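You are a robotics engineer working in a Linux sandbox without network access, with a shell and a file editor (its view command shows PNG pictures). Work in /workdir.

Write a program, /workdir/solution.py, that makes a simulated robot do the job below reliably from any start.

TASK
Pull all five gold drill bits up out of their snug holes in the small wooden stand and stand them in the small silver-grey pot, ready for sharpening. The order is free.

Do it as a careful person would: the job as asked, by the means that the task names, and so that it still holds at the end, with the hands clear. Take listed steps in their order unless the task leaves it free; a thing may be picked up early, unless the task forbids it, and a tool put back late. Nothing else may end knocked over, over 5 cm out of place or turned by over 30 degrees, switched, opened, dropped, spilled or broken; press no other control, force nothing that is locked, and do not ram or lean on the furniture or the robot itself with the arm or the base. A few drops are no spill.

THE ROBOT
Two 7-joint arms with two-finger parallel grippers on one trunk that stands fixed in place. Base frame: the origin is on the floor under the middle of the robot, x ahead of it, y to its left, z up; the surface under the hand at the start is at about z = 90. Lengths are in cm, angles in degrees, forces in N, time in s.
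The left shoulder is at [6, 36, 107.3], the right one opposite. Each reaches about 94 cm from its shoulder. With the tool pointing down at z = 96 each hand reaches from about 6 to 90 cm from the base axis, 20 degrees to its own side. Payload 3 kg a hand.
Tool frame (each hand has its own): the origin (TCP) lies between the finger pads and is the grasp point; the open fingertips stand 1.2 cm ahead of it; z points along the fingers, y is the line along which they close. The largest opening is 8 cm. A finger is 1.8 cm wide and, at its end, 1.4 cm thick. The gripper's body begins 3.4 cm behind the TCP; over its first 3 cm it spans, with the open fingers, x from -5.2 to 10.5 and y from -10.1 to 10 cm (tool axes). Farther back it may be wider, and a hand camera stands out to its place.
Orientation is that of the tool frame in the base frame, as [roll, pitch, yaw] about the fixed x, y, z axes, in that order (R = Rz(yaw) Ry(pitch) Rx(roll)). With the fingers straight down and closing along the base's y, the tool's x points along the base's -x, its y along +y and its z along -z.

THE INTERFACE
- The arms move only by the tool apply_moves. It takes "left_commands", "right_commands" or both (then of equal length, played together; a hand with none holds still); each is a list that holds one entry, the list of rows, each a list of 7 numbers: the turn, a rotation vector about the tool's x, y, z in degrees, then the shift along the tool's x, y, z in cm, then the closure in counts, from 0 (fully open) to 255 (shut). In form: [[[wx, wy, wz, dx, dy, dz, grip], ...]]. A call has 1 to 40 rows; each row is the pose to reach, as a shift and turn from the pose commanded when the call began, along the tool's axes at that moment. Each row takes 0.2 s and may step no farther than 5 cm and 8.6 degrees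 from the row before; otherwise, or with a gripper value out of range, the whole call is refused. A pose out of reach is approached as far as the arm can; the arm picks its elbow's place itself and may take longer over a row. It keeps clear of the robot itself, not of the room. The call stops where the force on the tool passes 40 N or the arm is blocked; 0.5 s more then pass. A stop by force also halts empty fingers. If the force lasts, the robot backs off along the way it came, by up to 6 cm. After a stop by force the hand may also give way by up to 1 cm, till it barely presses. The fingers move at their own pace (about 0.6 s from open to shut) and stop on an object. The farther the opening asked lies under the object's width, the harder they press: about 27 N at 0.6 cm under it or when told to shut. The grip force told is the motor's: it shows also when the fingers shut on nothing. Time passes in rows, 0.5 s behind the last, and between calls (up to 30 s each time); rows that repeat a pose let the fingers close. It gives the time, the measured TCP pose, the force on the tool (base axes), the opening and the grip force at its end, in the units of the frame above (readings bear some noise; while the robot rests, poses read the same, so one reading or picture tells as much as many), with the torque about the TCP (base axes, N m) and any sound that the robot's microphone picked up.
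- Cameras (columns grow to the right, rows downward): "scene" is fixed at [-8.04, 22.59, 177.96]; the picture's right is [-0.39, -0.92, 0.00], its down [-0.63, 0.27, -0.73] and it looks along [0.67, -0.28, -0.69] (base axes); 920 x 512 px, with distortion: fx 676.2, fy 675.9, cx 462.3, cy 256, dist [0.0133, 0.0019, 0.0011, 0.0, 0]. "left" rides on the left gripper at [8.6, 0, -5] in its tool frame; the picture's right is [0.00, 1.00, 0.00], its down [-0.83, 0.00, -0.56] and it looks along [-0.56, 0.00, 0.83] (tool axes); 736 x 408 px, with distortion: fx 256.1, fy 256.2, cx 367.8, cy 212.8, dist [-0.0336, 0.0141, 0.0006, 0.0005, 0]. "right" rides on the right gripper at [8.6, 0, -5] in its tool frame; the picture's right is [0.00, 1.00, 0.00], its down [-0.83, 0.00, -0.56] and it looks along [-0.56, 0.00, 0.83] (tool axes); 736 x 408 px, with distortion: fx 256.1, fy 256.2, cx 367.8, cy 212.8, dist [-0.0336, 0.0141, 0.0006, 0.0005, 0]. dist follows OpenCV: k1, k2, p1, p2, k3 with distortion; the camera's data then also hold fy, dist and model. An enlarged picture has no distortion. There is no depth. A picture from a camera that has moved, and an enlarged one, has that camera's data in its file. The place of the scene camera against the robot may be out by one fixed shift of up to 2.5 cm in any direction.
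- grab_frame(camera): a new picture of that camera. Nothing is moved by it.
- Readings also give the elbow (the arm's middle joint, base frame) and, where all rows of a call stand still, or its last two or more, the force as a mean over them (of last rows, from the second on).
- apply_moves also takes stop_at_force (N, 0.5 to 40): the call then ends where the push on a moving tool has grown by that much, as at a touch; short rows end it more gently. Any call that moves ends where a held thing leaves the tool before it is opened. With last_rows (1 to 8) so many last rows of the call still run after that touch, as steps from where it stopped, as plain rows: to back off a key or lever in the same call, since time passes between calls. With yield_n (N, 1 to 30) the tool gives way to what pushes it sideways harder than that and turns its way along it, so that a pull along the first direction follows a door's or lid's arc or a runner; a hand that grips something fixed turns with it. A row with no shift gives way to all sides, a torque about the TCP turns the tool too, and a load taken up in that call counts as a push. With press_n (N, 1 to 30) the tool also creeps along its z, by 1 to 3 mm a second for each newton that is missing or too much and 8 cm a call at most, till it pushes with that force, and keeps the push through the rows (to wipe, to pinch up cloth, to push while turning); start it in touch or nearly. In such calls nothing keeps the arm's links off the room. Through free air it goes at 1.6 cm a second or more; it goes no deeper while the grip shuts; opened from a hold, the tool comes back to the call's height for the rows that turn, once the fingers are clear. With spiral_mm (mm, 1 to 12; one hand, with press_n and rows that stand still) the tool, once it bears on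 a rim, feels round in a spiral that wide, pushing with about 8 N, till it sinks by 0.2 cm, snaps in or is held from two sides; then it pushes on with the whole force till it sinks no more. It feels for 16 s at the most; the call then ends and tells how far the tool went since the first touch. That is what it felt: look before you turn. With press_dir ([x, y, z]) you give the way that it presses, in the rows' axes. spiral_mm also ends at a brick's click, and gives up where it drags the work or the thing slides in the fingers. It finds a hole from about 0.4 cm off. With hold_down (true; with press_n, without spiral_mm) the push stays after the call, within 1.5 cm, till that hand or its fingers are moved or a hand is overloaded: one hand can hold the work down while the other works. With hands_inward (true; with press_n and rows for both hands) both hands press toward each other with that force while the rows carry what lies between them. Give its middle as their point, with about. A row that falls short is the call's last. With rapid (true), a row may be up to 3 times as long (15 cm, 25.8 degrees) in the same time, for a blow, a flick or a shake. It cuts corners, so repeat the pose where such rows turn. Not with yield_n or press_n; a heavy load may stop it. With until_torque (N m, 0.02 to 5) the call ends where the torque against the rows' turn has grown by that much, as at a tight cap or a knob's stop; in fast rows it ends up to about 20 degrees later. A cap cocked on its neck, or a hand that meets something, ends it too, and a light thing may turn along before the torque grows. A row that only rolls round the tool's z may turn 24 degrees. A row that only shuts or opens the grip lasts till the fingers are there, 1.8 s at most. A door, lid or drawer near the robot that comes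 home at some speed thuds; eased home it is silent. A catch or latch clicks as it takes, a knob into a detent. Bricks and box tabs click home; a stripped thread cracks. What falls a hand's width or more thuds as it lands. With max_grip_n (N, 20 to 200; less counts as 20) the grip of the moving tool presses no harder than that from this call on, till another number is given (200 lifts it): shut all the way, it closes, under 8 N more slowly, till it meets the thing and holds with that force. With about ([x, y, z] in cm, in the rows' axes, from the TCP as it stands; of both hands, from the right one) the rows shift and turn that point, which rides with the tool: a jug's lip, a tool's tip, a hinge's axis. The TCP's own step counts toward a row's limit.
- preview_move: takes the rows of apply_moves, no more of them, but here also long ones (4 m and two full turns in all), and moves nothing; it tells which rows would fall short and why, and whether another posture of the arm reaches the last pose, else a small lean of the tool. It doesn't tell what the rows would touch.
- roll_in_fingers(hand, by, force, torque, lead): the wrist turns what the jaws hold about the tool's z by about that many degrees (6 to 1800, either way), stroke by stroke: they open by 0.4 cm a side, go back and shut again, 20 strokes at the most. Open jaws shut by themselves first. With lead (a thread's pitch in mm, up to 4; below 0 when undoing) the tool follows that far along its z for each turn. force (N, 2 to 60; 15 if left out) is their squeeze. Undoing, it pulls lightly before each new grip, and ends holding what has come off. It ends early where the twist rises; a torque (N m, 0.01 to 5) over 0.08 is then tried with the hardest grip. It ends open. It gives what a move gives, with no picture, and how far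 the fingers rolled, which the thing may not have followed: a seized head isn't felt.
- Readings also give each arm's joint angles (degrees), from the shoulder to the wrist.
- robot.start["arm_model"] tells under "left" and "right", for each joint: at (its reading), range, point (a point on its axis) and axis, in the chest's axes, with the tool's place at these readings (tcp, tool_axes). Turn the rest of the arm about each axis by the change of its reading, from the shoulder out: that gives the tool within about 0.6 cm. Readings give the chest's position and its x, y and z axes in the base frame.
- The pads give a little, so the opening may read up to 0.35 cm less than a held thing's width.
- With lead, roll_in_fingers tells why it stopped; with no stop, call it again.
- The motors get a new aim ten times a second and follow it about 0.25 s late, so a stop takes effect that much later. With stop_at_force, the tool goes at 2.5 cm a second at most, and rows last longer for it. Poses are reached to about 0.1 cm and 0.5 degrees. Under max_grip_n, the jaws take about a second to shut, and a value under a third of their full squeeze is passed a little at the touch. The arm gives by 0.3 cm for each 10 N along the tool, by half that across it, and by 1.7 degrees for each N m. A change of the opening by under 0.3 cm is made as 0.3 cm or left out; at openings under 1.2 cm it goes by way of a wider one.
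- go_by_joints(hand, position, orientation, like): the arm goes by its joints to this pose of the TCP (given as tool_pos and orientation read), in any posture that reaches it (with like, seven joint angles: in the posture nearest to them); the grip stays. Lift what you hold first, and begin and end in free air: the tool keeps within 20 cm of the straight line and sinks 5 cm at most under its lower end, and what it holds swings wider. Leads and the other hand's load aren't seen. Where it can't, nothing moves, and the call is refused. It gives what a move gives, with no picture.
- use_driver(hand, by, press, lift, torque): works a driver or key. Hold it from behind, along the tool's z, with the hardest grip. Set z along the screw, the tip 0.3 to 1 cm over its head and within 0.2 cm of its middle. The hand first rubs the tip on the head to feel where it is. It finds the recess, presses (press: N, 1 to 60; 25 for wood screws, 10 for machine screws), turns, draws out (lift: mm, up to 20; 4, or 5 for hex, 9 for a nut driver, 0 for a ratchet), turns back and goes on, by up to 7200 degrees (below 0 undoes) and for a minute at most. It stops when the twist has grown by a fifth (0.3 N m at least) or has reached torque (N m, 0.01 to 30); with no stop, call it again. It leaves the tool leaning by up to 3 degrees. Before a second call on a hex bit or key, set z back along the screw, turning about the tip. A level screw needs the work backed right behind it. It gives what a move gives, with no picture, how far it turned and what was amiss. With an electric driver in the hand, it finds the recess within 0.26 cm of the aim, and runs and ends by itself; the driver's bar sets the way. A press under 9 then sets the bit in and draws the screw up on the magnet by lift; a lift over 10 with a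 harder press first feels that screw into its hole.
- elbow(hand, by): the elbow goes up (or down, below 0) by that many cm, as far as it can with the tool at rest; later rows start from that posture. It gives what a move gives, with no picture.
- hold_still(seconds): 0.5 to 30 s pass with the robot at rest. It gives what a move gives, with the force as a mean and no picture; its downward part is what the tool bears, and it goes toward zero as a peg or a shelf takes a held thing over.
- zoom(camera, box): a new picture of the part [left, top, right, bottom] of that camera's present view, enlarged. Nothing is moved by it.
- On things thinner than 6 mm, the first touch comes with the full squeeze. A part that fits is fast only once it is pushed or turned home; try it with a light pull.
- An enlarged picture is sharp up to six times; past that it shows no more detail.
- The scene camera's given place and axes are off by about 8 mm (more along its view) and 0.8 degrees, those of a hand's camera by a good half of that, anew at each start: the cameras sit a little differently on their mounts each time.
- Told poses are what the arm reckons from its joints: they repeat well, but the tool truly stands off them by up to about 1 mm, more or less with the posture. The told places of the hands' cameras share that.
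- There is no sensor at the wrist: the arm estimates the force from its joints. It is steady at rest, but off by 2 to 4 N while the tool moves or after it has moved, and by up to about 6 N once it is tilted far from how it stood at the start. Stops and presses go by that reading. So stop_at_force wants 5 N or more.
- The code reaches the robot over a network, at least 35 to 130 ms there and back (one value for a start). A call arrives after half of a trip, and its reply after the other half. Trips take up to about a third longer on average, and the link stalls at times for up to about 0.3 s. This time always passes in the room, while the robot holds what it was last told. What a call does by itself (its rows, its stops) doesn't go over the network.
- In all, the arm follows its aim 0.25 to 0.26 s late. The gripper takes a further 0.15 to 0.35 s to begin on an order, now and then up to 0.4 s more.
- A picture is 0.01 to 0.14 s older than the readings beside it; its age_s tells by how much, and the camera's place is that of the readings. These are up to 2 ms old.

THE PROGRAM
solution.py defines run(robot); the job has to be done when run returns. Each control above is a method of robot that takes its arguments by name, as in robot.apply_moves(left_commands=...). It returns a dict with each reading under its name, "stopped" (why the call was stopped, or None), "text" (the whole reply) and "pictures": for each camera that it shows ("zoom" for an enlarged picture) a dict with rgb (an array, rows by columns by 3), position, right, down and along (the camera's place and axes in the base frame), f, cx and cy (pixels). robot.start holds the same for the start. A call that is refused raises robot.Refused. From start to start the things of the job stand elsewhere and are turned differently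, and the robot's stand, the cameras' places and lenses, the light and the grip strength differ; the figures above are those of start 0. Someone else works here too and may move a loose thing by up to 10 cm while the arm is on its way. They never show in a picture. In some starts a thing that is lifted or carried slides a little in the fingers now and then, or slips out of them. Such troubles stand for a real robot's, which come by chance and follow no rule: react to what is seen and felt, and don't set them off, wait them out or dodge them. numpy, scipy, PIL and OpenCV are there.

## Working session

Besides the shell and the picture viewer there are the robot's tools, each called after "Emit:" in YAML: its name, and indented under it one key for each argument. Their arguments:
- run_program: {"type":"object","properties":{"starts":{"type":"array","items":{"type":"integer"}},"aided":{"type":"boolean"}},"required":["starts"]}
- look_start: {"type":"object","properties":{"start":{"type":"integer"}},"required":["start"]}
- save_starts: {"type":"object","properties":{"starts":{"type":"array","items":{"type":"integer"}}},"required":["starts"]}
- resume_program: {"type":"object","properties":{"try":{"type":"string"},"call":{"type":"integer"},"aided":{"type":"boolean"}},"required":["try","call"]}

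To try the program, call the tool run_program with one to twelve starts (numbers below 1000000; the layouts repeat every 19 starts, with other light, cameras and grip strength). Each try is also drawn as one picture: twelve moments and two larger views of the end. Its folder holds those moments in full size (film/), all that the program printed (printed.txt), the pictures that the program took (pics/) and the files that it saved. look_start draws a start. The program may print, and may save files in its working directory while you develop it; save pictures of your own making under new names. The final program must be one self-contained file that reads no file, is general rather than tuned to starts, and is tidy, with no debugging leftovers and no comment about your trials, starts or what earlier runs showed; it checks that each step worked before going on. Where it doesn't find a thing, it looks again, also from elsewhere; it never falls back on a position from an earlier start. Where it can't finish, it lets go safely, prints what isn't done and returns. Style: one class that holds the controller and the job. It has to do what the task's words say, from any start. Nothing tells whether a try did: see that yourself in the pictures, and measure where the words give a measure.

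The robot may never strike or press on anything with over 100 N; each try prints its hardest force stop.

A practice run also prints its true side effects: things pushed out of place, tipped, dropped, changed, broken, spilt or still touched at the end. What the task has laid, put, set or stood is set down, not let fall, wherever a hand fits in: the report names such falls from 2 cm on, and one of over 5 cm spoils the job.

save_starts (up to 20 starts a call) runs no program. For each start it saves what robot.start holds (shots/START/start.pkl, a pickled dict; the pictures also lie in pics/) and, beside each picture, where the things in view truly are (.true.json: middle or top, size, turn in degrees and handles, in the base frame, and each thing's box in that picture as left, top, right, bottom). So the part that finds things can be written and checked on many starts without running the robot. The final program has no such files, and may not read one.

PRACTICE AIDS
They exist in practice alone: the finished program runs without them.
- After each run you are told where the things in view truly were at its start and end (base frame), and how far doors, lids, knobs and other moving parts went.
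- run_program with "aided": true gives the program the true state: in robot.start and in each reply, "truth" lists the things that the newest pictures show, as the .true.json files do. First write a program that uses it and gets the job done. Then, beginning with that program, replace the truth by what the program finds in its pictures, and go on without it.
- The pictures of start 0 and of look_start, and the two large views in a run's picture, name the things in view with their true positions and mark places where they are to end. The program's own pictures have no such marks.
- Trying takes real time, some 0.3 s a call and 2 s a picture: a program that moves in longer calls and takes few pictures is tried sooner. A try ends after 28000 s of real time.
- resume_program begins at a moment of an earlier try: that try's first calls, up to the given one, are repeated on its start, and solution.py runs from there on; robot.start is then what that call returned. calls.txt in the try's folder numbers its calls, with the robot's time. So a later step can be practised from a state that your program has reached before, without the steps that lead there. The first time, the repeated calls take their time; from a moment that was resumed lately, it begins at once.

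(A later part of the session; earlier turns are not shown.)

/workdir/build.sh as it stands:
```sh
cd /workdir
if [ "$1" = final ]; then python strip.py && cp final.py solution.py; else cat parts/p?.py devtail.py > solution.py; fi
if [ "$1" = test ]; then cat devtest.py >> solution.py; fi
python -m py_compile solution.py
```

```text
truly, at the start (base frame, cm): drill bit middle [80.0, 23.0, 97.5], turned -90.0 degrees; brush pot middle [60.1, 40.9, 94.3], turned 95.0 degrees; drill bit middle [80.0, 26.0, 97.1], turned -90.0 degrees; drill bit middle [80.0, 29.0, 96.7], turned -90.0 degrees; drill bit middle [80.0, 32.0, 96.3], turned -90.0 degrees; drill bit middle [80.0, 35.0, 95.9], turned -90.0 degrees; tapper crank middle [48.0, -47.5, 120.0], turned to 0.0 degrees (shut 0.0, open 360.0); tapper slider middle [47.0, -43.0, 115.6], slid to 0.04 (shut 0.0, open 4.1); sisal buffing wheel middle [50.0, 39.0, 106.0], turned to 0.0 degrees (shut 0.0, open 360.0); aluminum strip middle [44.5, -68.0, 90.1], turned -90.0 degrees; aluminum strip middle [72.8, -65.6, 90.1], turned -10.0 degrees; buffing machine switch middle [41.4, 60.0, 95.2], turned to -0.0 degrees (shut 0.0, open 50.0); second strip end middle [71.5, -73.0, 90.1], turned to 0.0 degrees (shut 0.0, open 130.0); door knob middle [33.0, 40.0, 92.4], turned -90.0 degrees; tape roll middle [86.1, 43.4, 154.2], turned -89.0 degrees; cotton buffing wheel middle [50.0, 81.0, 106.0], turned to 0.0 degrees (shut 0.0, open 360.0)
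truly, at the end (base frame, cm): drill bit middle [61.7, 41.1, 97.2], turned -158.0 degrees; brush pot middle [60.2, 41.1, 94.3], turned 99.0 degrees; drill bit middle [60.0, 41.4, 96.8], turned -156.0 degrees; drill bit middle [60.1, 42.6, 96.1], turned -18.0 degrees; drill bit middle [61.0, 40.2, 95.6], turned -123.0 degrees; drill bit middle [60.9, 41.5, 95.2], turned 173.0 degrees; tapper crank middle [48.0, -47.5, 120.0], turned to 0.0 degrees (shut 0.0, open 360.0); tapper slider middle [47.0, -43.0, 115.6], slid to 0.04 (shut 0.0, open 4.1); sisal buffing wheel middle [50.0, 39.0, 106.0], turned to 0.0 degrees (shut 0.0, open 360.0); tape roll middle [86.0, 57.6, 154.2], turned -90.0 degrees; cotton buffing wheel middle [50.0, 81.0, 106.0], turned to 0.0 degrees (shut 0.0, open 360.0); tape roll middle [86.1, 43.4, 154.2], turned -89.0 degrees; aluminum strip middle [44.5, -68.0, 90.1], turned -90.0 degrees; aluminum strip middle [72.8, -65.6, 90.1], turned -10.0 degrees; second strip end middle [71.5, -73.0, 90.1], turned to 0.0 degrees (shut 0.0, open 130.0); compound box middle [75.0, 62.0, 92.0], turned -82.0 degrees
truly, parts that move: tapper crank turns from 0 (shut) to 360 (open) degrees: 0 at the start, 0 to 0 on the way, 0 at the end; tapper slider slides from 0 (shut) to 41 (open) mm: 0.4 at the start, 0.4 to 0.4 on the way, 0.4 at the end; sisal buffing wheel turns from 0 (shut) to 360 (open) degrees: 0 at the start, 0 to 0 on the way, 0 at the end; buffing machine switch turns from 0 (shut) to 50 (open) degrees: -0 at the start, -0 to -0 on the way, -0 at the end; second strip end turns from 0 (shut) to 130 (open) degrees: 0 at the start, 0 to 0 on the way, 0 at the end; cotton buffing wheel turns from 0 (shut) to 360 (open) degrees: 0 at the start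, 0 to 0 on the way, 0 at the end; drill press chuck turns from 0 (shut) to 360 (open) degrees: 0 at the start, 0 to 0 on the way, 0 at the end; chuck guard turns from 0 (shut) to 100 (open) degrees: 0 at the start, 0 to 0 on the way, 0 at the end
Done: all five bits stand in the pot.

start 304: the program ran to its end; ended at 218 s after 122 calls; force stops 0; side effects: none; picture: runs/037_start304/film.png
truly, at the start (base frame, cm): drill bit middle [75.0, 18.0, 97.5], turned -90.0 degrees; brush pot middle [60.5, 29.8, 94.3], turned 162.0 degrees; drill bit middle [75.0, 21.0, 97.1], turned -90.0 degrees; drill bit middle [75.0, 24.0, 96.7], turned -90.0 degrees; drill bit middle [75.0, 27.0, 96.3], turned -90.0 degrees; drill bit middle [75.0, 30.0, 95.9], turned -90.0 degrees; sisal buffing wheel middle [45.0, 34.0, 106.0], turned to 0.0 degrees (shut 0.0, open 360.0); aluminum strip middle [67.8, -70.6, 90.1], turned -10.0 degrees; second strip end middle [66.5, -78.0, 90.1], turned to 0.0 degrees (shut 0.0, open 130.0); spray can middle [83.0, -37.0, 100.0], turned -90.0 degrees; buffing machine switch middle [36.4, 55.0, 95.2], turned to -0.0 degrees (shut 0.0, open 50.0); oil bottle middle [75.0, -27.0, 98.5], turned -90.0 degrees; plain steel plate middle [30.0, 23.0, 90.5], turned -94.0 degrees; cotton buffing wheel middle [45.0, 76.0, 106.0], turned to 0.0 degrees (shut 0.0, open 360.0); chuck guard middle [42.4, -4.9, 127.3], turned to 0.0 degrees (shut 0.0, open 100.0); drill press chuck middle [45.0, -5.0, 125.9], turned to 0.0 degrees (shut 0.0, open 360.0)
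truly, at the end (base frame, cm): drill bit middle [61.1, 28.4, 97.1], turned -61.0 degrees; brush pot middle [60.5, 29.8, 94.3], turned 162.0 degrees; drill bit middle [59.5, 31.1, 96.7], turned -155.0 degrees; drill bit middle [61.4, 31.1, 96.3], turned -67.0 degrees; drill bit middle [58.8, 29.1, 95.9], turned -158.0 degrees; drill bit middle [62.0, 29.5, 95.5], turned -144.0 degrees; sisal buffing wheel middle [45.0, 34.0, 106.0], turned to 0.0 degrees (shut 0.0, open 360.0); aluminum strip middle [67.8, -70.6, 90.1], turned -10.0 degrees; second strip end middle [66.5, -78.0, 90.1], turned to 0.0 degrees (shut 0.0, open 130.0); spray can middle [83.0, -37.0, 100.0], turned -90.0 degrees; tape roll middle [81.1, 38.4, 154.2], turned -89.0 degrees; fluid bottle middle [78.3, 26.7, 161.0], turned -93.0 degrees; oil bottle middle [75.0, -27.0, 98.5], turned -90.0 degrees; tape roll middle [81.0, 52.6, 154.2], turned -90.0 degrees
truly, parts that move: sisal buffing wheel turns from 0 (shut) to 360 (open) degrees: 0 at the start, 0 to 0 on the way, 0 at the end; second strip end turns from 0 (shut) to 130 (open) degrees: 0 at the start, 0 to 0 on the way, 0 at the end; buffing machine switch turns from 0 (shut) to 50 (open) degrees: -0 at the start, -0 to -0 on the way, -0 at the end; cotton buffing wheel turns from 0 (shut) to 360 (open) degrees: 0 at the start, 0 to 0 on the way, 0 at the end; chuck guard turns from 0 (shut) to 100 (open) degrees: 0 at the start, 0 to 0 on the way, 0 at the end; drill press chuck turns from 0 (shut) to 360 (open) degrees: 0 at the start, 0 to 0 on the way, 0 at the end; tapper crank turns from 0 (shut) to 360 (open) degrees: 0 at the start, 0 to 0 on the way, 0 at the end
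Done: all five bits stand in the pot.

start 305: the program ran to its end; ended at 235 s after 136 calls; force stops 0; side effects: none; picture: runs/037_start305/film.png
truly, at the start (base frame, cm): drill bit middle [75.0, 13.0, 97.5], turned -90.0 degrees; brush pot middle [65.8, 20.9, 94.3], turned -148.0 degrees; drill bit middle [75.0, 16.0, 97.1], turned -90.0 degrees; drill bit middle [75.0, 19.0, 96.7], turned -90.0 degrees; drill bit middle [75.0, 22.0, 96.3], turned -90.0 degrees; drill bit middle [75.0, 25.0, 95.9], turned -90.0 degrees; tapper slider middle [42.0, -53.0, 115.6], slid to 0.04 (shut 0.0, open 4.1); tapper crank middle [43.0, -57.5, 120.0], turned to 0.0 degrees (shut 0.0, open 360.0); sisal buffing wheel middle [45.0, 29.0, 106.0], turned to 0.0 degrees (shut 0.0, open 360.0); buffing machine switch middle [36.4, 50.0, 95.2], turned to -0.0 degrees (shut 0.0, open 50.0); drilled steel plate middle [29.0, -33.0, 90.5], turned -93.0 degrees; door knob middle [28.0, 30.0, 92.4], turned -90.0 degrees; cotton buffing wheel middle [45.0, 71.0, 106.0], turned to 0.0 degrees (shut 0.0, open 360.0); strip end middle [32.0, -78.0, 90.1], turned to 0.0 degrees (shut 0.0, open 130.0); aluminum strip middle [39.5, -78.0, 90.1], turned -90.0 degrees; compound box middle [70.0, 52.0, 92.0], turned -82.0 degrees
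truly, at the end (base frame, cm): drill bit middle [66.3, 19.5, 97.1], turned -43.0 degrees; brush pot middle [65.8, 20.9, 94.3], turned -148.0 degrees; drill bit middle [65.0, 22.0, 96.7], turned -117.0 degrees; drill bit middle [64.3, 20.0, 96.3], turned -148.0 degrees; drill bit middle [66.5, 22.1, 95.9], turned -67.0 degrees; drill bit middle [67.3, 20.4, 95.5], turned -77.0 degrees; tapper slider middle [42.0, -53.0, 115.6], slid to 0.04 (shut 0.0, open 4.1); tapper crank middle [43.0, -57.5, 120.0], turned to 0.0 degrees (shut 0.0, open 360.0); sisal buffing wheel middle [45.0, 29.0, 106.0], turned to 0.0 degrees (shut 0.0, open 360.0); drilled steel plate middle [29.0, -33.0, 90.5], turned -93.0 degrees; tape roll middle [81.1, 33.5, 154.2], turned -89.0 degrees; fluid bottle middle [78.3, 21.7, 161.0], turned -93.0 degrees; strip end middle [32.0, -78.0, 90.1], turned to 0.0 degrees (shut 0.0, open 130.0); tape roll middle [81.0, 47.6, 154.2], turned -90.0 degrees; aluminum strip middle [39.5, -78.0, 90.1], turned -90.0 degrees
truly, parts that move: tapper slider slides from 0 (shut) to 41 (open) mm: 0.4 at the start, 0.4 to 0.4 on the way, 0.4 at the end; tapper crank turns from 0 (shut) to 360 (open) degrees: 0 at the start, 0 to 0 on the way, 0 at the end; sisal buffing wheel turns from 0 (shut) to 360 (open) degrees: 0 at the start, 0 to 0 on the way, 0 at the end; buffing machine switch turns from 0 (shut) to 50 (open) degrees: -0 at the start, -0 to -0 on the way, -0 at the end; cotton buffing wheel turns from 0 (shut) to 360 (open) degrees: 0 at the start, 0 to 0 on the way, 0 at the end; strip end turns from 0 (shut) to 130 (open) degrees: 0 at the start, 0 to 0 on the way, 0 at the end; drill press chuck turns from 0 (shut) to 360 (open) degrees: 0 at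 the start, 0 to 0 on the way, 0 at the end; chuck guard turns from 0 (shut) to 100 (open) degrees: 0 at the start, 0 to 0 on the way, 0 at the end
Trouble: a bit slipped out of the fingers
Done: all five bits stand in the pot.

start 306: the program ran to its end; ended at 244 s after 134 calls; force stops 0; side effects: none; picture: runs/037_start306/film.png
truly, at the start (base frame, cm): drill bit middle [80.0, 43.0, 97.5], turned -90.0 degrees; brush pot middle [64.9, 56.1, 94.3], turned -154.0 degrees; drill bit middle [80.0, 46.0, 97.1], turned -90.0 degrees; drill bit middle [80.0, 49.0, 96.7], turned -90.0 degrees; drill bit middle [80.0, 52.0, 96.3], turned -90.0 degrees; drill bit middle [80.0, 55.0, 95.9], turned -90.0 degrees; chuck guard middle [47.4, 20.1, 127.3], turned to 0.0 degrees (shut 0.0, open 100.0); drill press chuck middle [50.0, 20.0, 125.9], turned to 0.0 degrees (shut 0.0, open 360.0); drill press quill middle [50.0, 20.0, 136.0], slid to -0.0 (shut -0.1, open 6.2); tapper slider middle [47.0, -23.0, 115.6], slid to 0.04 (shut 0.0, open 4.1); sisal buffing wheel middle [50.0, 59.0, 106.0], turned to 0.0 degrees (shut 0.0, open 360.0); tapper crank middle [48.0, -27.5, 120.0], turned to 0.0 degrees (shut 0.0, open 360.0); drilled steel plate middle [34.0, -3.0, 90.5], turned -93.0 degrees; plain steel plate middle [35.0, 48.0, 90.5], turned -94.0 degrees; door knob middle [33.0, 60.0, 92.4], turned -90.0 degrees
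truly, at the end (base frame, cm): drill bit middle [64.0, 57.0, 97.1], turned -56.0 degrees; brush pot middle [64.9, 56.1, 94.3], turned -154.0 degrees; drill bit middle [65.5, 54.7, 96.7], turned -164.0 degrees; drill bit middle [63.7, 55.1, 96.3], turned -165.0 degrees; drill bit middle [65.2, 57.9, 95.9], turned -51.0 degrees; drill bit middle [66.5, 56.4, 95.5], turned -61.0 degrees; sisal buffing wheel middle [50.0, 59.0, 106.0], turned to 0.0 degrees (shut 0.0, open 360.0); tapper slider middle [47.0, -23.0, 115.6], slid to 0.04 (shut 0.0, open 4.1); tapper crank middle [48.0, -27.5, 120.0], turned to 0.0 degrees (shut 0.0, open 360.0); chuck guard middle [47.4, 20.1, 127.3], turned to 0.0 degrees (shut 0.0, open 100.0); drill press quill middle [50.0, 20.0, 136.0], slid to -0.0 (shut -0.1, open 6.2); drill press chuck middle [50.0, 20.0, 125.9], turned to 0.0 degrees (shut 0.0, open 360.0); compound box middle [75.0, 82.0, 92.0], turned -82.0 degrees; drilled steel plate middle [34.0, -3.0, 90.5], turned -93.0 degrees; door knob middle [33.0, 60.0, 92.4], turned -90.0 degrees
truly, parts that move: chuck guard turns from 0 (shut) to 100 (open) degrees: 0 at the start, 0 to 0 on the way, 0 at the end; drill press chuck turns from 0 (shut) to 360 (open) degrees: 0 at the start, 0 to 0 on the way, 0 at the end; drill press quill slides from -1 (shut) to 62 (open) mm: -0 at the start, -0 to -0 on the way, -0 at the end; tapper slider slides from 0 (shut) to 41 (open) mm: 0.4 at the start, 0.4 to 0.4 on the way, 0.4 at the end; sisal buffing wheel turns from 0 (shut) to 360 (open) degrees: 0 at the start, 0 to 0 on the way, 0 at the end; tapper crank turns from 0 (shut) to 360 (open) degrees: 0 at the start, 0 to 0 on the way, 0 at the end
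Done: all five bits stand in the pot.

start 307: the program ran to its end; ended at 334 s after 205 calls; force stops 0; side effects: none; picture: runs/037_start307/film.png
truly, at the start (base frame, cm): drill bit middle [80.0, 23.0, 97.5], turned -90.0 degrees; brush pot middle [31.8, 16.2, 94.3], turned 2.0 degrees; drill bit middle [80.0, 26.0, 97.1], turned -90.0 degrees; drill bit middle [80.0, 29.0, 96.7], turned -90.0 degrees; drill bit middle [80.0, 32.0, 96.3], turned -90.0 degrees; drill bit middle [80.0, 35.0, 95.9], turned -90.0 degrees; chuck guard middle [47.4, 0.1, 127.3], turned to 0.0 degrees (shut 0.0, open 100.0); drill press chuck middle [50.0, 0.0, 125.9], turned to 0.0 degrees (shut 0.0, open 360.0); sisal buffing wheel middle [50.0, 39.0, 106.0], turned to 0.0 degrees (shut 0.0, open 360.0); door knob middle [33.0, 40.0, 92.4], turned -90.0 degrees; plain steel plate middle [35.0, 28.0, 90.5], turned -93.0 degrees; buffing machine switch middle [41.4, 60.0, 95.2], turned to -0.0 degrees (shut 0.0, open 50.0)
truly, at the end (base frame, cm): drill bit middle [30.3, 15.7, 97.1], turned 166.0 degrees; brush pot middle [31.8, 16.2, 94.3], turned 2.0 degrees; drill bit middle [31.2, 17.6, 96.7], turned 170.0 degrees; drill bit middle [32.6, 17.3, 96.3], turned 98.0 degrees; drill bit middle [33.1, 15.4, 95.9], turned 174.0 degrees; drill bit middle [30.8, 16.7, 95.3], turned -70.0 degrees; drill press chuck middle [50.0, 0.0, 125.9], turned to 0.0 degrees (shut 0.0, open 360.0); chuck guard middle [47.4, 0.1, 127.3], turned to 0.0 degrees (shut 0.0, open 100.0); drill press quill middle [50.0, 0.0, 136.0], slid to -0.0 (shut -0.1, open 6.2); sisal buffing wheel middle [50.0, 39.0, 106.0], turned to 0.0 degrees (shut 0.0, open 360.0); tapper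 slider middle [47.0, -43.0, 115.6], slid to 0.04 (shut 0.0, open 4.1); tapper spindle middle [48.0, -43.0, 115.1], slid to 0.0 (shut 0.0, open 1.2); tapper crank middle [48.0, -47.5, 120.0], turned to 0.0 degrees (shut 0.0, open 360.0); plain steel plate middle [35.0, 28.0, 90.5], turned -93.0 degrees; door knob middle [33.0, 40.0, 92.4], turned -90.0 degrees
truly, parts that move: chuck guard turns from 0 (shut) to 100 (open) degrees: 0 at the start, 0 to 0 on the way, 0 at the end; drill press chuck turns from 0 (shut) to 360 (open) degrees: 0 at the start, 0 to 0 on the way, 0 at the end; sisal buffing wheel turns from 0 (shut) to 360 (open) degrees: 0 at the start, 0 to 0 on the way, 0 at the end; buffing machine switch turns from 0 (shut) to 50 (open) degrees: -0 at the start, -0 to -0 on the way, -0 at the end; tapper slider slides from 0 (shut) to 41 (open) mm: 0.4 at the start, 0.4 to 0.4 on the way, 0.4 at the end; tapper crank turns from 0 (shut) to 360 (open) degrees: 0 at the start, 0 to 0 on the way, 0 at the end; drill press quill slides from -1 (shut) to 62 (open) mm: -0 at the start, -0 to -0 on the way, -0 at the end; tapper spindle slides from 0 (shut) to 12 (open) mm: 0 at the start, 0 to 0 on the way, 0 at the end
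Done: all five bits stand in the pot.

start 308: the program ran to its end; ended at 242 s after 132 calls; force stops 0; side effects: none; picture: runs/037_start308/film.png
truly, at the start (base frame, cm): drill bit middle [51.6, -82.7, 97.5], turned -135.0 degrees; brush pot middle [29.8, -60.7, 94.3], turned 55.0 degrees; drill bit middle [53.7, -80.6, 97.1], turned -135.0 degrees; drill bit middle [55.9, -78.5, 96.7], turned -135.0 degrees; drill bit middle [58.0, -76.4, 96.3], turned -135.0 degrees; drill bit middle [60.1, -74.2, 95.9], turned -135.0 degrees; sisal buffing wheel middle [41.7, -50.2, 106.0], turned to 0.0 degrees (shut 0.0, open 360.0); cotton buffing wheel middle [71.4, -20.5, 106.0], turned to 0.0 degrees (shut 0.0, open 360.0); door knob middle [30.4, -37.5, 92.4], turned -135.0 degrees; hex bar middle [66.5, -2.8, 90.9], turned -137.0 degrees; buffing machine switch middle [50.5, -29.3, 95.2], turned to -0.0 degrees (shut 0.0, open 50.0); plain steel plate middle [23.3, -47.4, 90.5], turned -138.0 degrees; wire wheel middle [87.0, -4.9, 106.0], turned to 0.0 degrees (shut 0.0, open 360.0); chuck guard middle [12.3, -75.9, 127.3], turned to 0.0 degrees (shut 0.0, open 100.0); drill press chuck middle [14.1, -77.8, 125.9], turned to 0.0 degrees (shut 0.0, open 360.0)
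truly, at the end (base frame, cm): drill bit middle [27.8, -61.0, 97.2], turned 174.0 degrees; brush pot middle [29.8, -60.7, 94.3], turned 55.0 degrees; drill bit middle [29.4, -59.0, 96.7], turned -45.0 degrees; drill bit middle [29.2, -62.3, 96.3], turned 5.0 degrees; drill bit middle [31.2, -60.0, 95.9], turned -97.0 degrees; drill bit middle [30.8, -61.8, 95.5], turned -85.0 degrees; sisal buffing wheel middle [41.7, -50.2, 106.0], turned to 0.0 degrees (shut 0.0, open 360.0); cotton buffing wheel middle [71.4, -20.5, 106.0], turned to 0.0 degrees (shut 0.0, open 360.0); drill press chuck middle [14.1, -77.8, 125.9], turned to 0.0 degrees (shut 0.0, open 360.0); chuck guard middle [12.3, -75.9, 127.3], turned to 0.0 degrees (shut 0.0, open 100.0); hex bar middle [66.5, -2.8, 90.9], turned -137.0 degrees; buffing machine switch middle [50.5, -29.3, 95.2], turned to -0.0 degrees (shut 0.0, open 50.0); wire wheel middle [87.0, -4.9, 106.0], turned to 0.0 degrees (shut 0.0, open 360.0)
truly, parts that move: sisal buffing wheel turns from 0 (shut) to 360 (open) degrees: 0 at the start, 0 to 0 on the way, 0 at the end; cotton buffing wheel turns from 0 (shut) to 360 (open) degrees: 0 at the start, 0 to 0 on the way, 0 at the end; buffing machine switch turns from 0 (shut) to 50 (open) degrees: -0 at the start, -0 to -0 on the way, -0 at the end; wire wheel turns from 0 (shut) to 360 (open) degrees: 0 at the start, 0 to 0 on the way, 0 at the end; chuck guard turns from 0 (shut) to 100 (open) degrees: 0 at the start, 0 to 0 on the way, 0 at the end; drill press chuck turns from 0 (shut) to 360 (open) degrees: 0 at the start, 0 to 0 on the way, 0 at the end
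Done: all five bits stand in the pot.

start 309: the program ran to its end; ended at 219 s after 126 calls; force stops 0; side effects: none; picture: runs/037_start309/film.png
truly, at the start (base frame, cm): drill bit middle [61.5, 72.9, 97.5], turned -45.0 degrees; brush pot middle [56.7, 57.9, 94.3], turned 95.0 degrees; drill bit middle [59.4, 75.0, 97.1], turned -45.0 degrees; drill bit middle [57.2, 77.1, 96.7], turned -45.0 degrees; drill bit middle [55.1, 79.2, 96.3], turned -45.0 degrees; drill bit middle [53.0, 81.3, 95.9], turned -45.0 degrees; chuck guard middle [54.6, 33.6, 127.3], turned to 0.0 degrees (shut 0.0, open 100.0); drill press chuck middle [56.6, 35.4, 125.9], turned to 0.0 degrees (shut 0.0, open 360.0); sisal buffing wheel middle [29.0, 62.9, 106.0], turned to 0.0 degrees (shut 0.0, open 360.0); drilled steel plate middle [61.5, 7.8, 90.5], turned -48.0 degrees; plain steel plate middle [26.1, 44.6, 90.5], turned -48.0 degrees; tapper slider middle [84.9, 2.9, 115.6], slid to 0.04 (shut 0.0, open 4.1); tapper crank middle [88.7, 0.4, 120.0], turned to 0.0 degrees (shut 0.0, open 360.0)
truly, at the end (base frame, cm): drill bit middle [57.5, 56.5, 97.1], turned -54.0 degrees; brush pot middle [56.7, 57.9, 94.3], turned 95.0 degrees; drill bit middle [55.1, 58.5, 96.7], turned -53.0 degrees; drill bit middle [55.8, 56.6, 96.3], turned -49.0 degrees; drill bit middle [56.4, 59.4, 95.9], turned -44.0 degrees; drill bit middle [58.1, 58.6, 95.5], turned -71.0 degrees; chuck guard middle [54.6, 33.6, 127.3], turned to 0.0 degrees (shut 0.0, open 100.0); sisal buffing wheel middle [29.0, 62.9, 106.0], turned to 0.0 degrees (shut 0.0, open 360.0); drill press chuck middle [56.6, 35.4, 125.9], turned to 0.0 degrees (shut 0.0, open 360.0);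 drilled steel plate middle [61.5, 7.8, 90.5], turned -48.0 degrees; drill press quill middle [56.6, 35.4, 136.0], slid to -0.0 (shut -0.1, open 6.2); tapper slider middle [84.9, 2.9, 115.6], slid to 0.04 (shut 0.0, open 4.1); tapper spindle middle [85.6, 3.6, 115.1], slid to 0.0 (shut 0.0, open 1.2); tapper crank middle [88.7, 0.4, 120.0], turned to 0.0 degrees (shut 0.0, open 360.0)
truly, parts that move: chuck guard turns from 0 (shut) to 100 (open) degrees: 0 at the start, 0 to 0 on the way, 0 at the end; drill press chuck turns from 0 (shut) to 360 (open) degrees: 0 at the start, 0 to 0 on the way, 0 at the end; sisal buffing wheel turns from 0 (shut) to 360 (open) degrees: 0 at the start, 0 to 0 on the way, 0 at the end; tapper slider slides from 0 (shut) to 41 (open) mm: 0.4 at the start, 0.4 to 0.4 on the way, 0.4 at the end; tapper crank turns from 0 (shut) to 360 (open) degrees: 0 at the start, 0 to 0 on the way, 0 at the end; tapper spindle slides from 0 (shut) to 12 (open) mm: 0 at the start, 0 to 0 on the way, 0 at the end; drill press quill slides from -1 (shut) to 62 (open) mm: -0 at the start, -0 to -0 on the way, -0 at the end
Done: all five bits stand in the pot.

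start 310: the program ran to its end; ended at 293 s after 158 calls; force stops 0; side effects: none; picture: runs/037_start310/film.png
truly, at the start (base frame, cm): drill bit middle [75.0, -22.0, 97.5], turned -90.0 degrees; brush pot middle [62.1, -12.0, 94.3], turned -162.0 degrees; drill bit middle [75.0, -19.0, 97.1], turned -90.0 degrees; drill bit middle [75.0, -16.0, 96.7], turned -90.0 degrees; drill bit middle [75.0, -13.0, 96.3], turned -90.0 degrees; drill bit middle [75.0, -10.0, 95.9], turned -90.0 degrees; chuck guard middle [42.4, -44.9, 127.3], turned to 0.0 degrees (shut 0.0, open 100.0); drill press chuck middle [45.0, -45.0, 125.9], turned to 0.0 degrees (shut 0.0, open 360.0); drill press quill middle [45.0, -45.0, 136.0], slid to -0.0 (shut -0.1, open 6.2); sisal buffing wheel middle [45.0, -6.0, 106.0], turned to 0.0 degrees (shut 0.0, open 360.0); cotton buffing wheel middle [45.0, 36.0, 106.0], turned to 0.0 degrees (shut 0.0, open 360.0); buffing machine switch middle [36.4, 15.0, 95.2], turned to -0.0 degrees (shut 0.0, open 50.0); tape roll middle [81.0, 12.6, 154.2], turned -90.0 degrees; plain steel plate middle [30.0, -17.0, 90.5], turned -94.0 degrees; tape roll middle [81.1, -1.6, 154.2], turned -89.0 degrees
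truly, at the end (base frame, cm): drill bit middle [62.0, -10.9, 97.1], turned 129.0 degrees; brush pot middle [62.1, -12.0, 94.3], turned -162.0 degrees; drill bit middle [63.2, -13.3, 96.7], turned -78.0 degrees; drill bit middle [60.6, -11.8, 96.3], turned -15.0 degrees; drill bit middle [63.5, -11.3, 95.9], turned -70.0 degrees; drill bit middle [49.6, 1.9, 90.3], turned 49.0 degrees; sisal buffing wheel middle [45.0, -6.0, 106.0], turned to 0.0 degrees (shut 0.0, open 360.0); cotton buffing wheel middle [45.0, 36.0, 106.0], turned to 0.0 degrees (shut 0.0, open 360.0); wire wheel middle [45.0, 58.0, 106.0], turned to 0.0 degrees (shut 0.0, open 360.0); drill press chuck middle [45.0, -45.0, 125.9], turned to 0.0 degrees (shut 0.0, open 360.0); tape roll middle [81.1, -1.6, 154.2], turned -89.0 degrees; buffing machine switch middle [36.4, 15.0, 95.2], turned to -0.0 degrees (shut 0.0, open 50.0); door knob middle [28.0, -5.0, 92.4], turned -90.0 degrees; compound box middle [70.0, 17.0, 92.0], turned -82.0 degrees; clamp box middle [81.0, 27.6, 157.0], turned -90.0 degrees; plain steel plate middle [30.0, -17.0, 90.5], turned -94.0 degrees
truly, parts that move: chuck guard turns from 0 (shut) to 100 (open) degrees: 0 at the start, 0 to 0 on the way, 0 at the end; drill press chuck turns from 0 (shut) to 360 (open) degrees: 0 at the start, 0 to 0 on the way, 0 at the end; drill press quill slides from -1 (shut) to 62 (open) mm: -0 at the start, -0 to -0 on the way, -0 at the end; sisal buffing wheel turns from 0 (shut) to 360 (open) degrees: 0 at the start, 0 to 0 on the way, 0 at the end; cotton buffing wheel turns from 0 (shut) to 360 (open) degrees: 0 at the start, 0 to 0 on the way, 0 at the end; buffing machine switch turns from 0 (shut) to 50 (open) degrees: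 -0 at the start, -0 to -0 on the way, -0 at the end; wire wheel turns from 0 (shut) to 360 (open) degrees: 0 at the start, 0 to 0 on the way, 0 at the end
Trouble: a bit slipped out of the fingers
Trouble: the hand finds no room to lay a bit down
Trouble: the hand finds no room to lay a bit down
Trouble: the hand finds no room to lay a bit down
Trouble: the hand finds no room to lay a bit down
Trouble: the hand finds no room to lay a bit down
Trouble: the hand finds no room to lay a bit down
Trouble: the hand finds no room to lay a bit down
Trouble: the hand finds no room to lay a bit down
Trouble: the hand finds no room to lay a bit down
Trouble: the hand finds no room to lay a bit down
Trouble: the hand finds no room to lay a bit down
Not done: the 6 mm bit was not found again.

start 311: the program ran to its end; ended at 245 s after 139 calls; force stops 0; side effects: none; picture: runs/037_start311/film.png
truly, at the start (base frame, cm): drill bit middle [75.0, 8.0, 97.5], turned -90.0 degrees; brush pot middle [46.8, 13.7, 94.3], turned 53.0 degrees; drill bit middle [75.0, 11.0, 97.1], turned -90.0 degrees; drill bit middle [75.0, 14.0, 96.7], turned -90.0 degrees; drill bit middle [75.0, 17.0, 96.3], turned -90.0 degrees; drill bit middle [75.0, 20.0, 95.9], turned -90.0 degrees; chuck guard middle [42.4, -14.9, 127.3], turned to 0.0 degrees (shut 0.0, open 100.0); drill press chuck middle [45.0, -15.0, 125.9], turned to 0.0 degrees (shut 0.0, open 360.0); sisal buffing wheel middle [45.0, 24.0, 106.0], turned to 0.0 degrees (shut 0.0, open 360.0); drill press quill middle [45.0, -15.0, 136.0], slid to -0.0 (shut -0.1, open 6.2); buffing machine switch middle [36.4, 45.0, 95.2], turned to -0.0 degrees (shut 0.0, open 50.0); drill press feed lever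 middle [44.8, -25.3, 148.7], turned to -0.0 degrees (shut 0.0, open 80.0); door knob middle [28.0, 25.0, 92.4], turned -90.0 degrees; compound box middle [70.0, 47.0, 92.0], turned -82.0 degrees; cotton buffing wheel middle [45.0, 66.0, 106.0], turned to 0.0 degrees (shut 0.0, open 360.0); plain steel plate middle [30.0, 13.0, 90.5], turned -94.0 degrees
truly, at the end (base frame, cm): drill bit middle [46.1, 14.9, 97.1], turned 134.0 degrees; brush pot middle [46.8, 13.7, 94.3], turned 53.0 degrees; drill bit middle [46.4, 12.4, 96.7], turned 52.0 degrees; drill bit middle [47.9, 14.6, 96.3], turned -88.0 degrees; drill bit middle [45.1, 13.6, 95.9], turned -107.0 degrees; drill bit middle [48.1, 12.8, 95.5], turned -108.0 degrees; sisal buffing wheel middle [45.0, 24.0, 106.0], turned to 0.0 degrees (shut 0.0, open 360.0); tapper crank middle [43.0, -62.5, 120.0], turned to 0.0 degrees (shut 0.0, open 360.0); tapper slider middle [42.0, -58.0, 115.6], slid to 0.04 (shut 0.0, open 4.1); tapper spindle middle [43.0, -58.0, 115.1], slid to 0.0 (shut 0.0, open 1.2); drill press chuck middle [45.0, -15.0, 125.9], turned to 0.0 degrees (shut 0.0, open 360.0); chuck guard middle [42.4, -14.9, 127.3], turned to 0.0 degrees (shut 0.0, open 100.0); drill press quill middle [45.0, -15.0, 136.0], slid to -0.0 (shut -0.1, open 6.2); drill press feed lever middle [44.8, -25.3, 148.7], turned to -0.0 degrees (shut 0.0, open 80.0); plain steel plate middle [30.0, 13.0, 90.5], turned -94.0 degrees; door knob middle [28.0, 25.0, 92.4], turned -90.0 degrees
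truly, parts that move: chuck guard turns from 0 (shut) to 100 (open) degrees: 0 at the start, 0 to 0 on the way, 0 at the end; drill press chuck turns from 0 (shut) to 360 (open) degrees: 0 at the start, 0 to 0 on the way, 0 at the end; sisal buffing wheel turns from 0 (shut) to 360 (open) degrees: 0 at the start, 0 to 0 on the way, 0 at the end; drill press quill slides from -1 (shut) to 62 (open) mm: -0 at the start, -0 to -0 on the way, -0 at the end; buffing machine switch turns from 0 (shut) to 50 (open) degrees: -0 at the start, -0 to -0 on the way, -0 at the end; drill press feed lever turns from 0 (shut) to 80 (open) degrees: -0 at the start, -0 to -0 on the way, -0 at the end; cotton buffing wheel turns from 0 (shut) to 360 (open) degrees: 0 at the start, 0 to 0 on the way, 0 at the end; tapper crank turns from 0 (shut) to 360 (open) degrees: 0 at the start, 0 to 0 on the way, 0 at the end
Done: all five bits stand in the pot.
```

View /workdir/runs/037_start301/film.png

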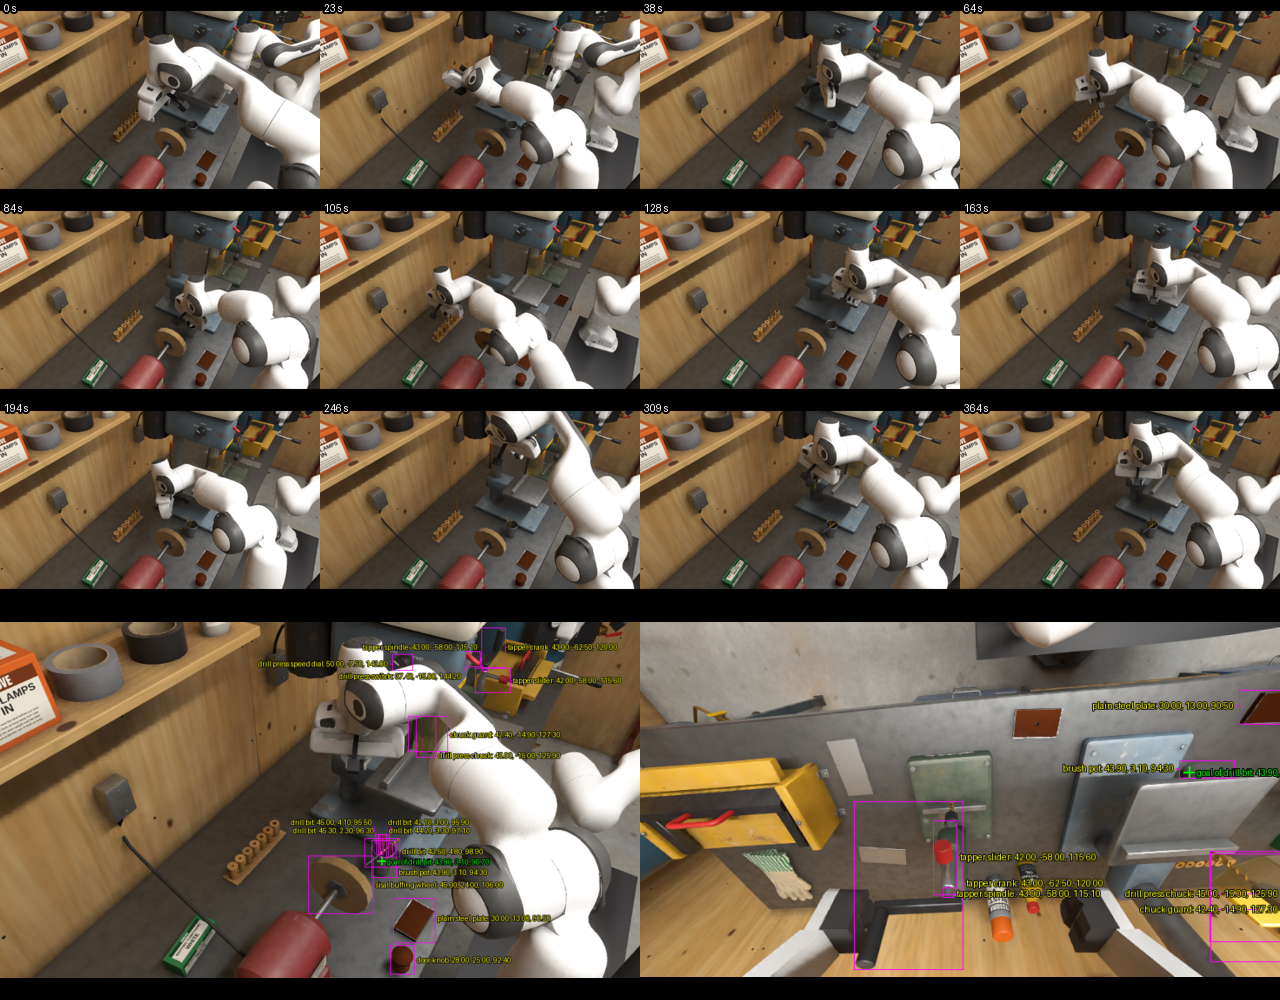

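```bash
cd /workdir && cp -r parts parts_old6 && sh build.sh && sed -n 280,325p parts/p4.py && tail -30 runs/037_start310/calls.txt | cut -c1-200
```

```text
            foot = within(choices[:, :2], FLOOR_RADIUS - radius - 0.25)
            lean = choices[:, 2:4] * (np.linalg.norm(choices[:, 2:4], axis=1, keepdims=True) > 0.7)
            mouth = within(foot + lean, MOUTH_RADIUS - radius - 0.35 - 0.7 * min(on_rim, 2))
            axes = unit(np.c_[mouth - foot, np.full(len(foot), RIM_HEIGHT - POT_FLOOR)])
            feet, short = np.c_[self.pot + foot, np.full(len(foot), POT_FLOOR)], np.clip(choices[:, 5], 0, MOST_SHORT - 0.4)
            seated = self.tools_for(in_hand, feet, axes, choices[:, 4])
            tops, ends = shifted(seated, axes * (entry - POT_FLOOR) / axes[:, 2:]), shifted(seated, axes * short[:, None])
            line = feet[:, None] + (short[:, None] + np.linspace(0, length + 2, 40))[..., None] * axes[:, None]
            cost = 1.2 * lean.any(1) + 0.1 * np.linalg.norm(lean, axis=1) + 0.4 * (short > 0) + 0.8 * short + 4 * (short > 1.6)
            cost += 0.6 * (FLOOR_RADIUS - radius - 0.25 - np.linalg.norm(foot, axis=1))
            offsets = apply(ends, balls[:, :3]) - np.r_[self.pot, RIM_HEIGHT]
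            gap = self.overshoot(np.stack([np.linalg.norm(offsets[..., :2], axis=-1) - RIM_RADIUS, offsets[..., 2]], -1))
            cost += 15 * np.maximum(0.3 - (gap - balls[:, 3]).min(1), 0)
            for other in others:
                gap = rod_distance(line, *other["ends"]).min(1) - radius - other["diameter"] / 2
                cost += 6 * np.maximum(0.45 - gap, 0)
                top = apply(np.linalg.inv(ends), np.linspace(other["ends"].mean(0), other["ends"][1], 12))
                gap = self.overshoot(abs(top + 1.2 * UP) - [0.95, radius + 1.9, 2.4]).min(1) - other["diameter"] / 2
                cost += 2 * np.clip(0.45 - gap, 0, 1)
                apart = np.arctan2(*foot.T) - np.arctan2(*(other["ends"][0, :2] - self.pot))
                cost += 0.5 * (1 - np.cos(BIT_COUNT * apart)) / len(others) * (len(others) < BIT_COUNT - 1)
            reach = feet[:, None] + np.linspace(8, length + entry - POT_FLOOR, 14)[:, None] * axes[:, None]
            cost += self.crowding(self.distance(reach, self.room_map).min(1) - radius, 1.5)
            for place in blocked:
                cost += 2 * np.maximum(1.2 - np.linalg.norm(line - place, axis=-1).min(1), 0)
            return tops, ends, cost

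        choices = self.random.uniform([-2, -2, -4, -4, -np.pi, -4], [2, 2, 4, 4, np.pi, 4], (2400, 6))
        choices[::2, 2:4] = 0
        choices[:1600, 5] = -0.5
        return self.choose(strokes, choices, np.array([0.3, 0.3, 0.4, 0.4, 0.15, 0.4]), balls, near)

    def plan_transfer(self, bit):
        """A way to hold the bit that suits both its place and the pot, with the stroke that takes it, if there is one."""
        least, best, lying = np.inf, None, bit["where"] == "bench"
        for cost, in_hand in self.holds_for(bit):
            if least < 3.0 + cost:
                break
            grasp = self.plan_grasp(bit, in_hand)
            cost += 6 * sum(np.linalg.norm(in_hand - failed) < 0.5 for failed in bit["failed_holds"])
            if grasp["cost"] > (CRAMPED if lying else HOPELESS) or least < 1.0 + cost + grasp["cost"]:
                continue
            standing = self.plan_standing(bit, in_hand, grasp["posture"])
            if standing["cost"] < HOPELESS:
                again = self.plan_grasp(bit, in_hand, standing["posture"])
                grasp = again if again["cost"] < grasp["cost"] + 3 else grasp
129 244.2 s grab_frame
130 246.5 s go_by_joints
131 246.6 s grab_frame
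132 250.1 s apply_moves
133 251.7 s go_by_joints
134 255.3 s apply_moves
135 256.8 s apply_moves
136 259.4 s apply_moves
137 262.0 s go_by_joints
138 263.5 s go_by_joints
139 264.9 s go_by_joints
140 266.8 s go_by_joints
141 266.8 s grab_frame
142 267.6 s go_by_joints
143 268.4 s apply_moves
144 274.5 s apply_moves
145 274.6 s grab_frame
146 276.0 s apply_moves
147 280.1 s apply_moves
148 281.8 s go_by_joints
149 281.8 s grab_frame
150 283.8 s go_by_joints
151 285.2 s go_by_joints
152 285.2 s grab_frame
153 288.9 s go_by_joints
154 289.0 s grab_frame
155 290.8 s go_by_joints
156 290.9 s grab_frame
157 292.5 s go_by_joints
158 292.6 s grab_frame
```

Emit:
run_program:
  starts: [301,310]
  aided: true

```text
start 301: the program ran to its end; ended at 243 s after 137 calls; force stops 0; side effects: none; picture: runs/038_start301/film.png
truly, at the start (base frame, cm): drill bit middle [75.0, 8.0, 97.5], turned -90.0 degrees; brush pot middle [43.9, 3.1, 94.3], turned -145.0 degrees; drill bit middle [75.0, 11.0, 97.1], turned -90.0 degrees; drill bit middle [75.0, 14.0, 96.7], turned -90.0 degrees; drill bit middle [75.0, 17.0, 96.3], turned -90.0 degrees; drill bit middle [75.0, 20.0, 95.9], turned -90.0 degrees; chuck guard middle [42.4, -14.9, 127.3], turned to 0.0 degrees (shut 0.0, open 100.0); drill press chuck middle [45.0, -15.0, 125.9], turned to 0.0 degrees (shut 0.0, open 360.0); drill press quill middle [45.0, -15.0, 136.0], slid to -0.0 (shut -0.1, open 6.2); sisal buffing wheel middle [45.0, 24.0, 106.0], turned to 0.0 degrees (shut 0.0, open 360.0); drill press switch middle [37.4, -15.0, 144.2], turned to -0.0 degrees (shut 0.0, open 50.0); drill press speed dial middle [50.0, -7.5, 143.0], turned to 0.0 degrees (shut 0.0, open 120.0);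 plain steel plate middle [30.0, 13.0, 90.5], turned -93.0 degrees; buffing machine switch middle [36.4, 45.0, 95.2], turned to -0.0 degrees (shut 0.0, open 50.0); drilled steel plate middle [29.0, -38.0, 90.5], turned -93.0 degrees; door knob middle [28.0, 25.0, 92.4], turned -90.0 degrees
truly, at the end (base frame, cm): drill bit middle [42.6, 4.0, 96.8], turned -126.0 degrees; brush pot middle [43.9, 3.1, 94.3], turned -145.0 degrees; drill bit middle [45.1, 2.9, 96.3], turned -99.0 degrees; drill bit middle [42.9, 2.4, 96.0], turned -66.0 degrees; drill bit middle [43.6, 4.4, 95.6], turned -118.0 degrees; drill bit middle [44.6, 2.2, 95.2], turned -104.0 degrees; tapper crank middle [43.0, -62.5, 120.0], turned to 0.0 degrees (shut 0.0, open 360.0); drill press chuck middle [45.0, -15.0, 125.9], turned to 0.0 degrees (shut 0.0, open 360.0); tapper slider middle [42.0, -58.0, 115.6], slid to 0.04 (shut 0.0, open 4.1); drill press quill middle [45.0, -15.0, 136.0], slid to -0.0 (shut -0.1, open 6.2); chuck guard middle [42.4, -14.9, 127.3], turned to 0.0 degrees (shut 0.0, open 100.0); tapper spindle middle [43.0, -58.0, 115.1], slid to 0.0 (shut 0.0, open 1.2); sisal buffing wheel middle [45.0, 24.0, 106.0], turned to 0.0 degrees (shut 0.0, open 360.0); drill press switch middle [37.4, -15.0, 144.2], turned to -0.0 degrees (shut 0.0, open 50.0); fluid bottle middle [78.3, 16.7, 161.0], turned -93.0 degrees; tape roll middle [81.1, 28.5, 154.2], turned -89.0 degrees
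truly, parts that move: chuck guard turns from 0 (shut) to 100 (open) degrees: 0 at the start, 0 to 0 on the way, 0 at the end; drill press chuck turns from 0 (shut) to 360 (open) degrees: 0 at the start, 0 to 0 on the way, 0 at the end; drill press quill slides from -1 (shut) to 62 (open) mm: -0 at the start, -0 to -0 on the way, -0 at the end; sisal buffing wheel turns from 0 (shut) to 360 (open) degrees: 0 at the start, 0 to 0 on the way, 0 at the end; drill press switch turns from 0 (shut) to 50 (open) degrees: -0 at the start, -0 to -0 on the way, -0 at the end; drill press speed dial turns from 0 (shut) to 120 (open) degrees: 0 at the start, 0 to 0 on the way, 0 at the end; buffing machine switch turns from 0 (shut) to 50 (open) degrees: -0 at the start, -0 to -0 on the way, -0 at the end; tapper crank turns from 0 (shut) to 360 (open) degrees: 0 at the start, 0 to 0 on the way, 0 at the end
Done: all five bits stand in the pot.
t=243 cpu=33 calls=138

start 310: the program ran to its end; ended at 226 s after 132 calls; force stops 0; side effects: none; picture: runs/038_start310/film.png
truly, at the start (base frame, cm): drill bit middle [75.0, -22.0, 97.5], turned -90.0 degrees; brush pot middle [62.1, -12.0, 94.3], turned -162.0 degrees; drill bit middle [75.0, -19.0, 97.1], turned -90.0 degrees; drill bit middle [75.0, -16.0, 96.7], turned -90.0 degrees; drill bit middle [75.0, -13.0, 96.3], turned -90.0 degrees; drill bit middle [75.0, -10.0, 95.9], turned -90.0 degrees; chuck guard middle [42.4, -44.9, 127.3], turned to 0.0 degrees (shut 0.0, open 100.0); drill press chuck middle [45.0, -45.0, 125.9], turned to 0.0 degrees (shut 0.0, open 360.0); drill press quill middle [45.0, -45.0, 136.0], slid to -0.0 (shut -0.1, open 6.2); sisal buffing wheel middle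 [45.0, -6.0, 106.0], turned to 0.0 degrees (shut 0.0, open 360.0); cotton buffing wheel middle [45.0, 36.0, 106.0], turned to 0.0 degrees (shut 0.0, open 360.0); buffing machine switch middle [36.4, 15.0, 95.2], turned to -0.0 degrees (shut 0.0, open 50.0); tape roll middle [81.0, 12.6, 154.2], turned -90.0 degrees; plain steel plate middle [30.0, -17.0, 90.5], turned -94.0 degrees; tape roll middle [81.1, -1.6, 154.2], turned -89.0 degrees
truly, at the end (base frame, cm): drill bit middle [61.4, -11.1, 97.1], turned -75.0 degrees; brush pot middle [62.1, -12.0, 94.3], turned -162.0 degrees; drill bit middle [62.5, -13.5, 96.7], turned 3.0 degrees; drill bit middle [60.8, -12.8, 96.3], turned -162.0 degrees; drill bit middle [62.7, -10.5, 95.9], turned -63.0 degrees; drill bit middle [63.7, -12.1, 95.5], turned -92.0 degrees; sisal buffing wheel middle [45.0, -6.0, 106.0], turned to 0.0 degrees (shut 0.0, open 360.0); cotton buffing wheel middle [45.0, 36.0, 106.0], turned to 0.0 degrees (shut 0.0, open 360.0); wire wheel middle [45.0, 58.0, 106.0], turned to 0.0 degrees (shut 0.0, open 360.0); compound box middle [70.0, 17.0, 92.0], turned -82.0 degrees; tape roll middle [81.1, -1.6, 154.2], turned -89.0 degrees; buffing machine switch middle [36.4, 15.0, 95.2], turned to -0.0 degrees (shut 0.0, open 50.0); tape roll middle [81.0, 12.6, 154.2], turned -90.0 degrees; clamp box middle [81.0, 27.6, 157.0], turned -90.0 degrees; shop rag middle [73.0, 45.0, 90.3], its own corners [[65.4, 50.4, 90.1], [65.4, 49.8, 90.3], [65.8, 49.9, 90.4], [66.1, 50.3, 90.6]], 27% lying open; door knob middle [28.0, -5.0, 92.4], turned -90.0 degrees
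truly, parts that move: chuck guard turns from 0 (shut) to 100 (open) degrees: 0 at the start, 0 to 0 on the way, 0 at the end; drill press chuck turns from 0 (shut) to 360 (open) degrees: 0 at the start, 0 to 0 on the way, 0 at the end; drill press quill slides from -1 (shut) to 62 (open) mm: -0 at the start, -0 to -0 on the way, -0 at the end; sisal buffing wheel turns from 0 (shut) to 360 (open) degrees: 0 at the start, 0 to 0 on the way, 0 at the end; cotton buffing wheel turns from 0 (shut) to 360 (open) degrees: 0 at the start, 0 to 0 on the way, 0 at the end; buffing machine switch turns from 0 (shut) to 50 (open) degrees: -0 at the start, -0 to -0 on the way, -0 at the end; wire wheel turns from 0 (shut) to 360 (open) degrees: 0 at the start, 0 to 0 on the way, 0 at the end
Done: all five bits stand in the pot.
t=226 cpu=33 calls=133
```

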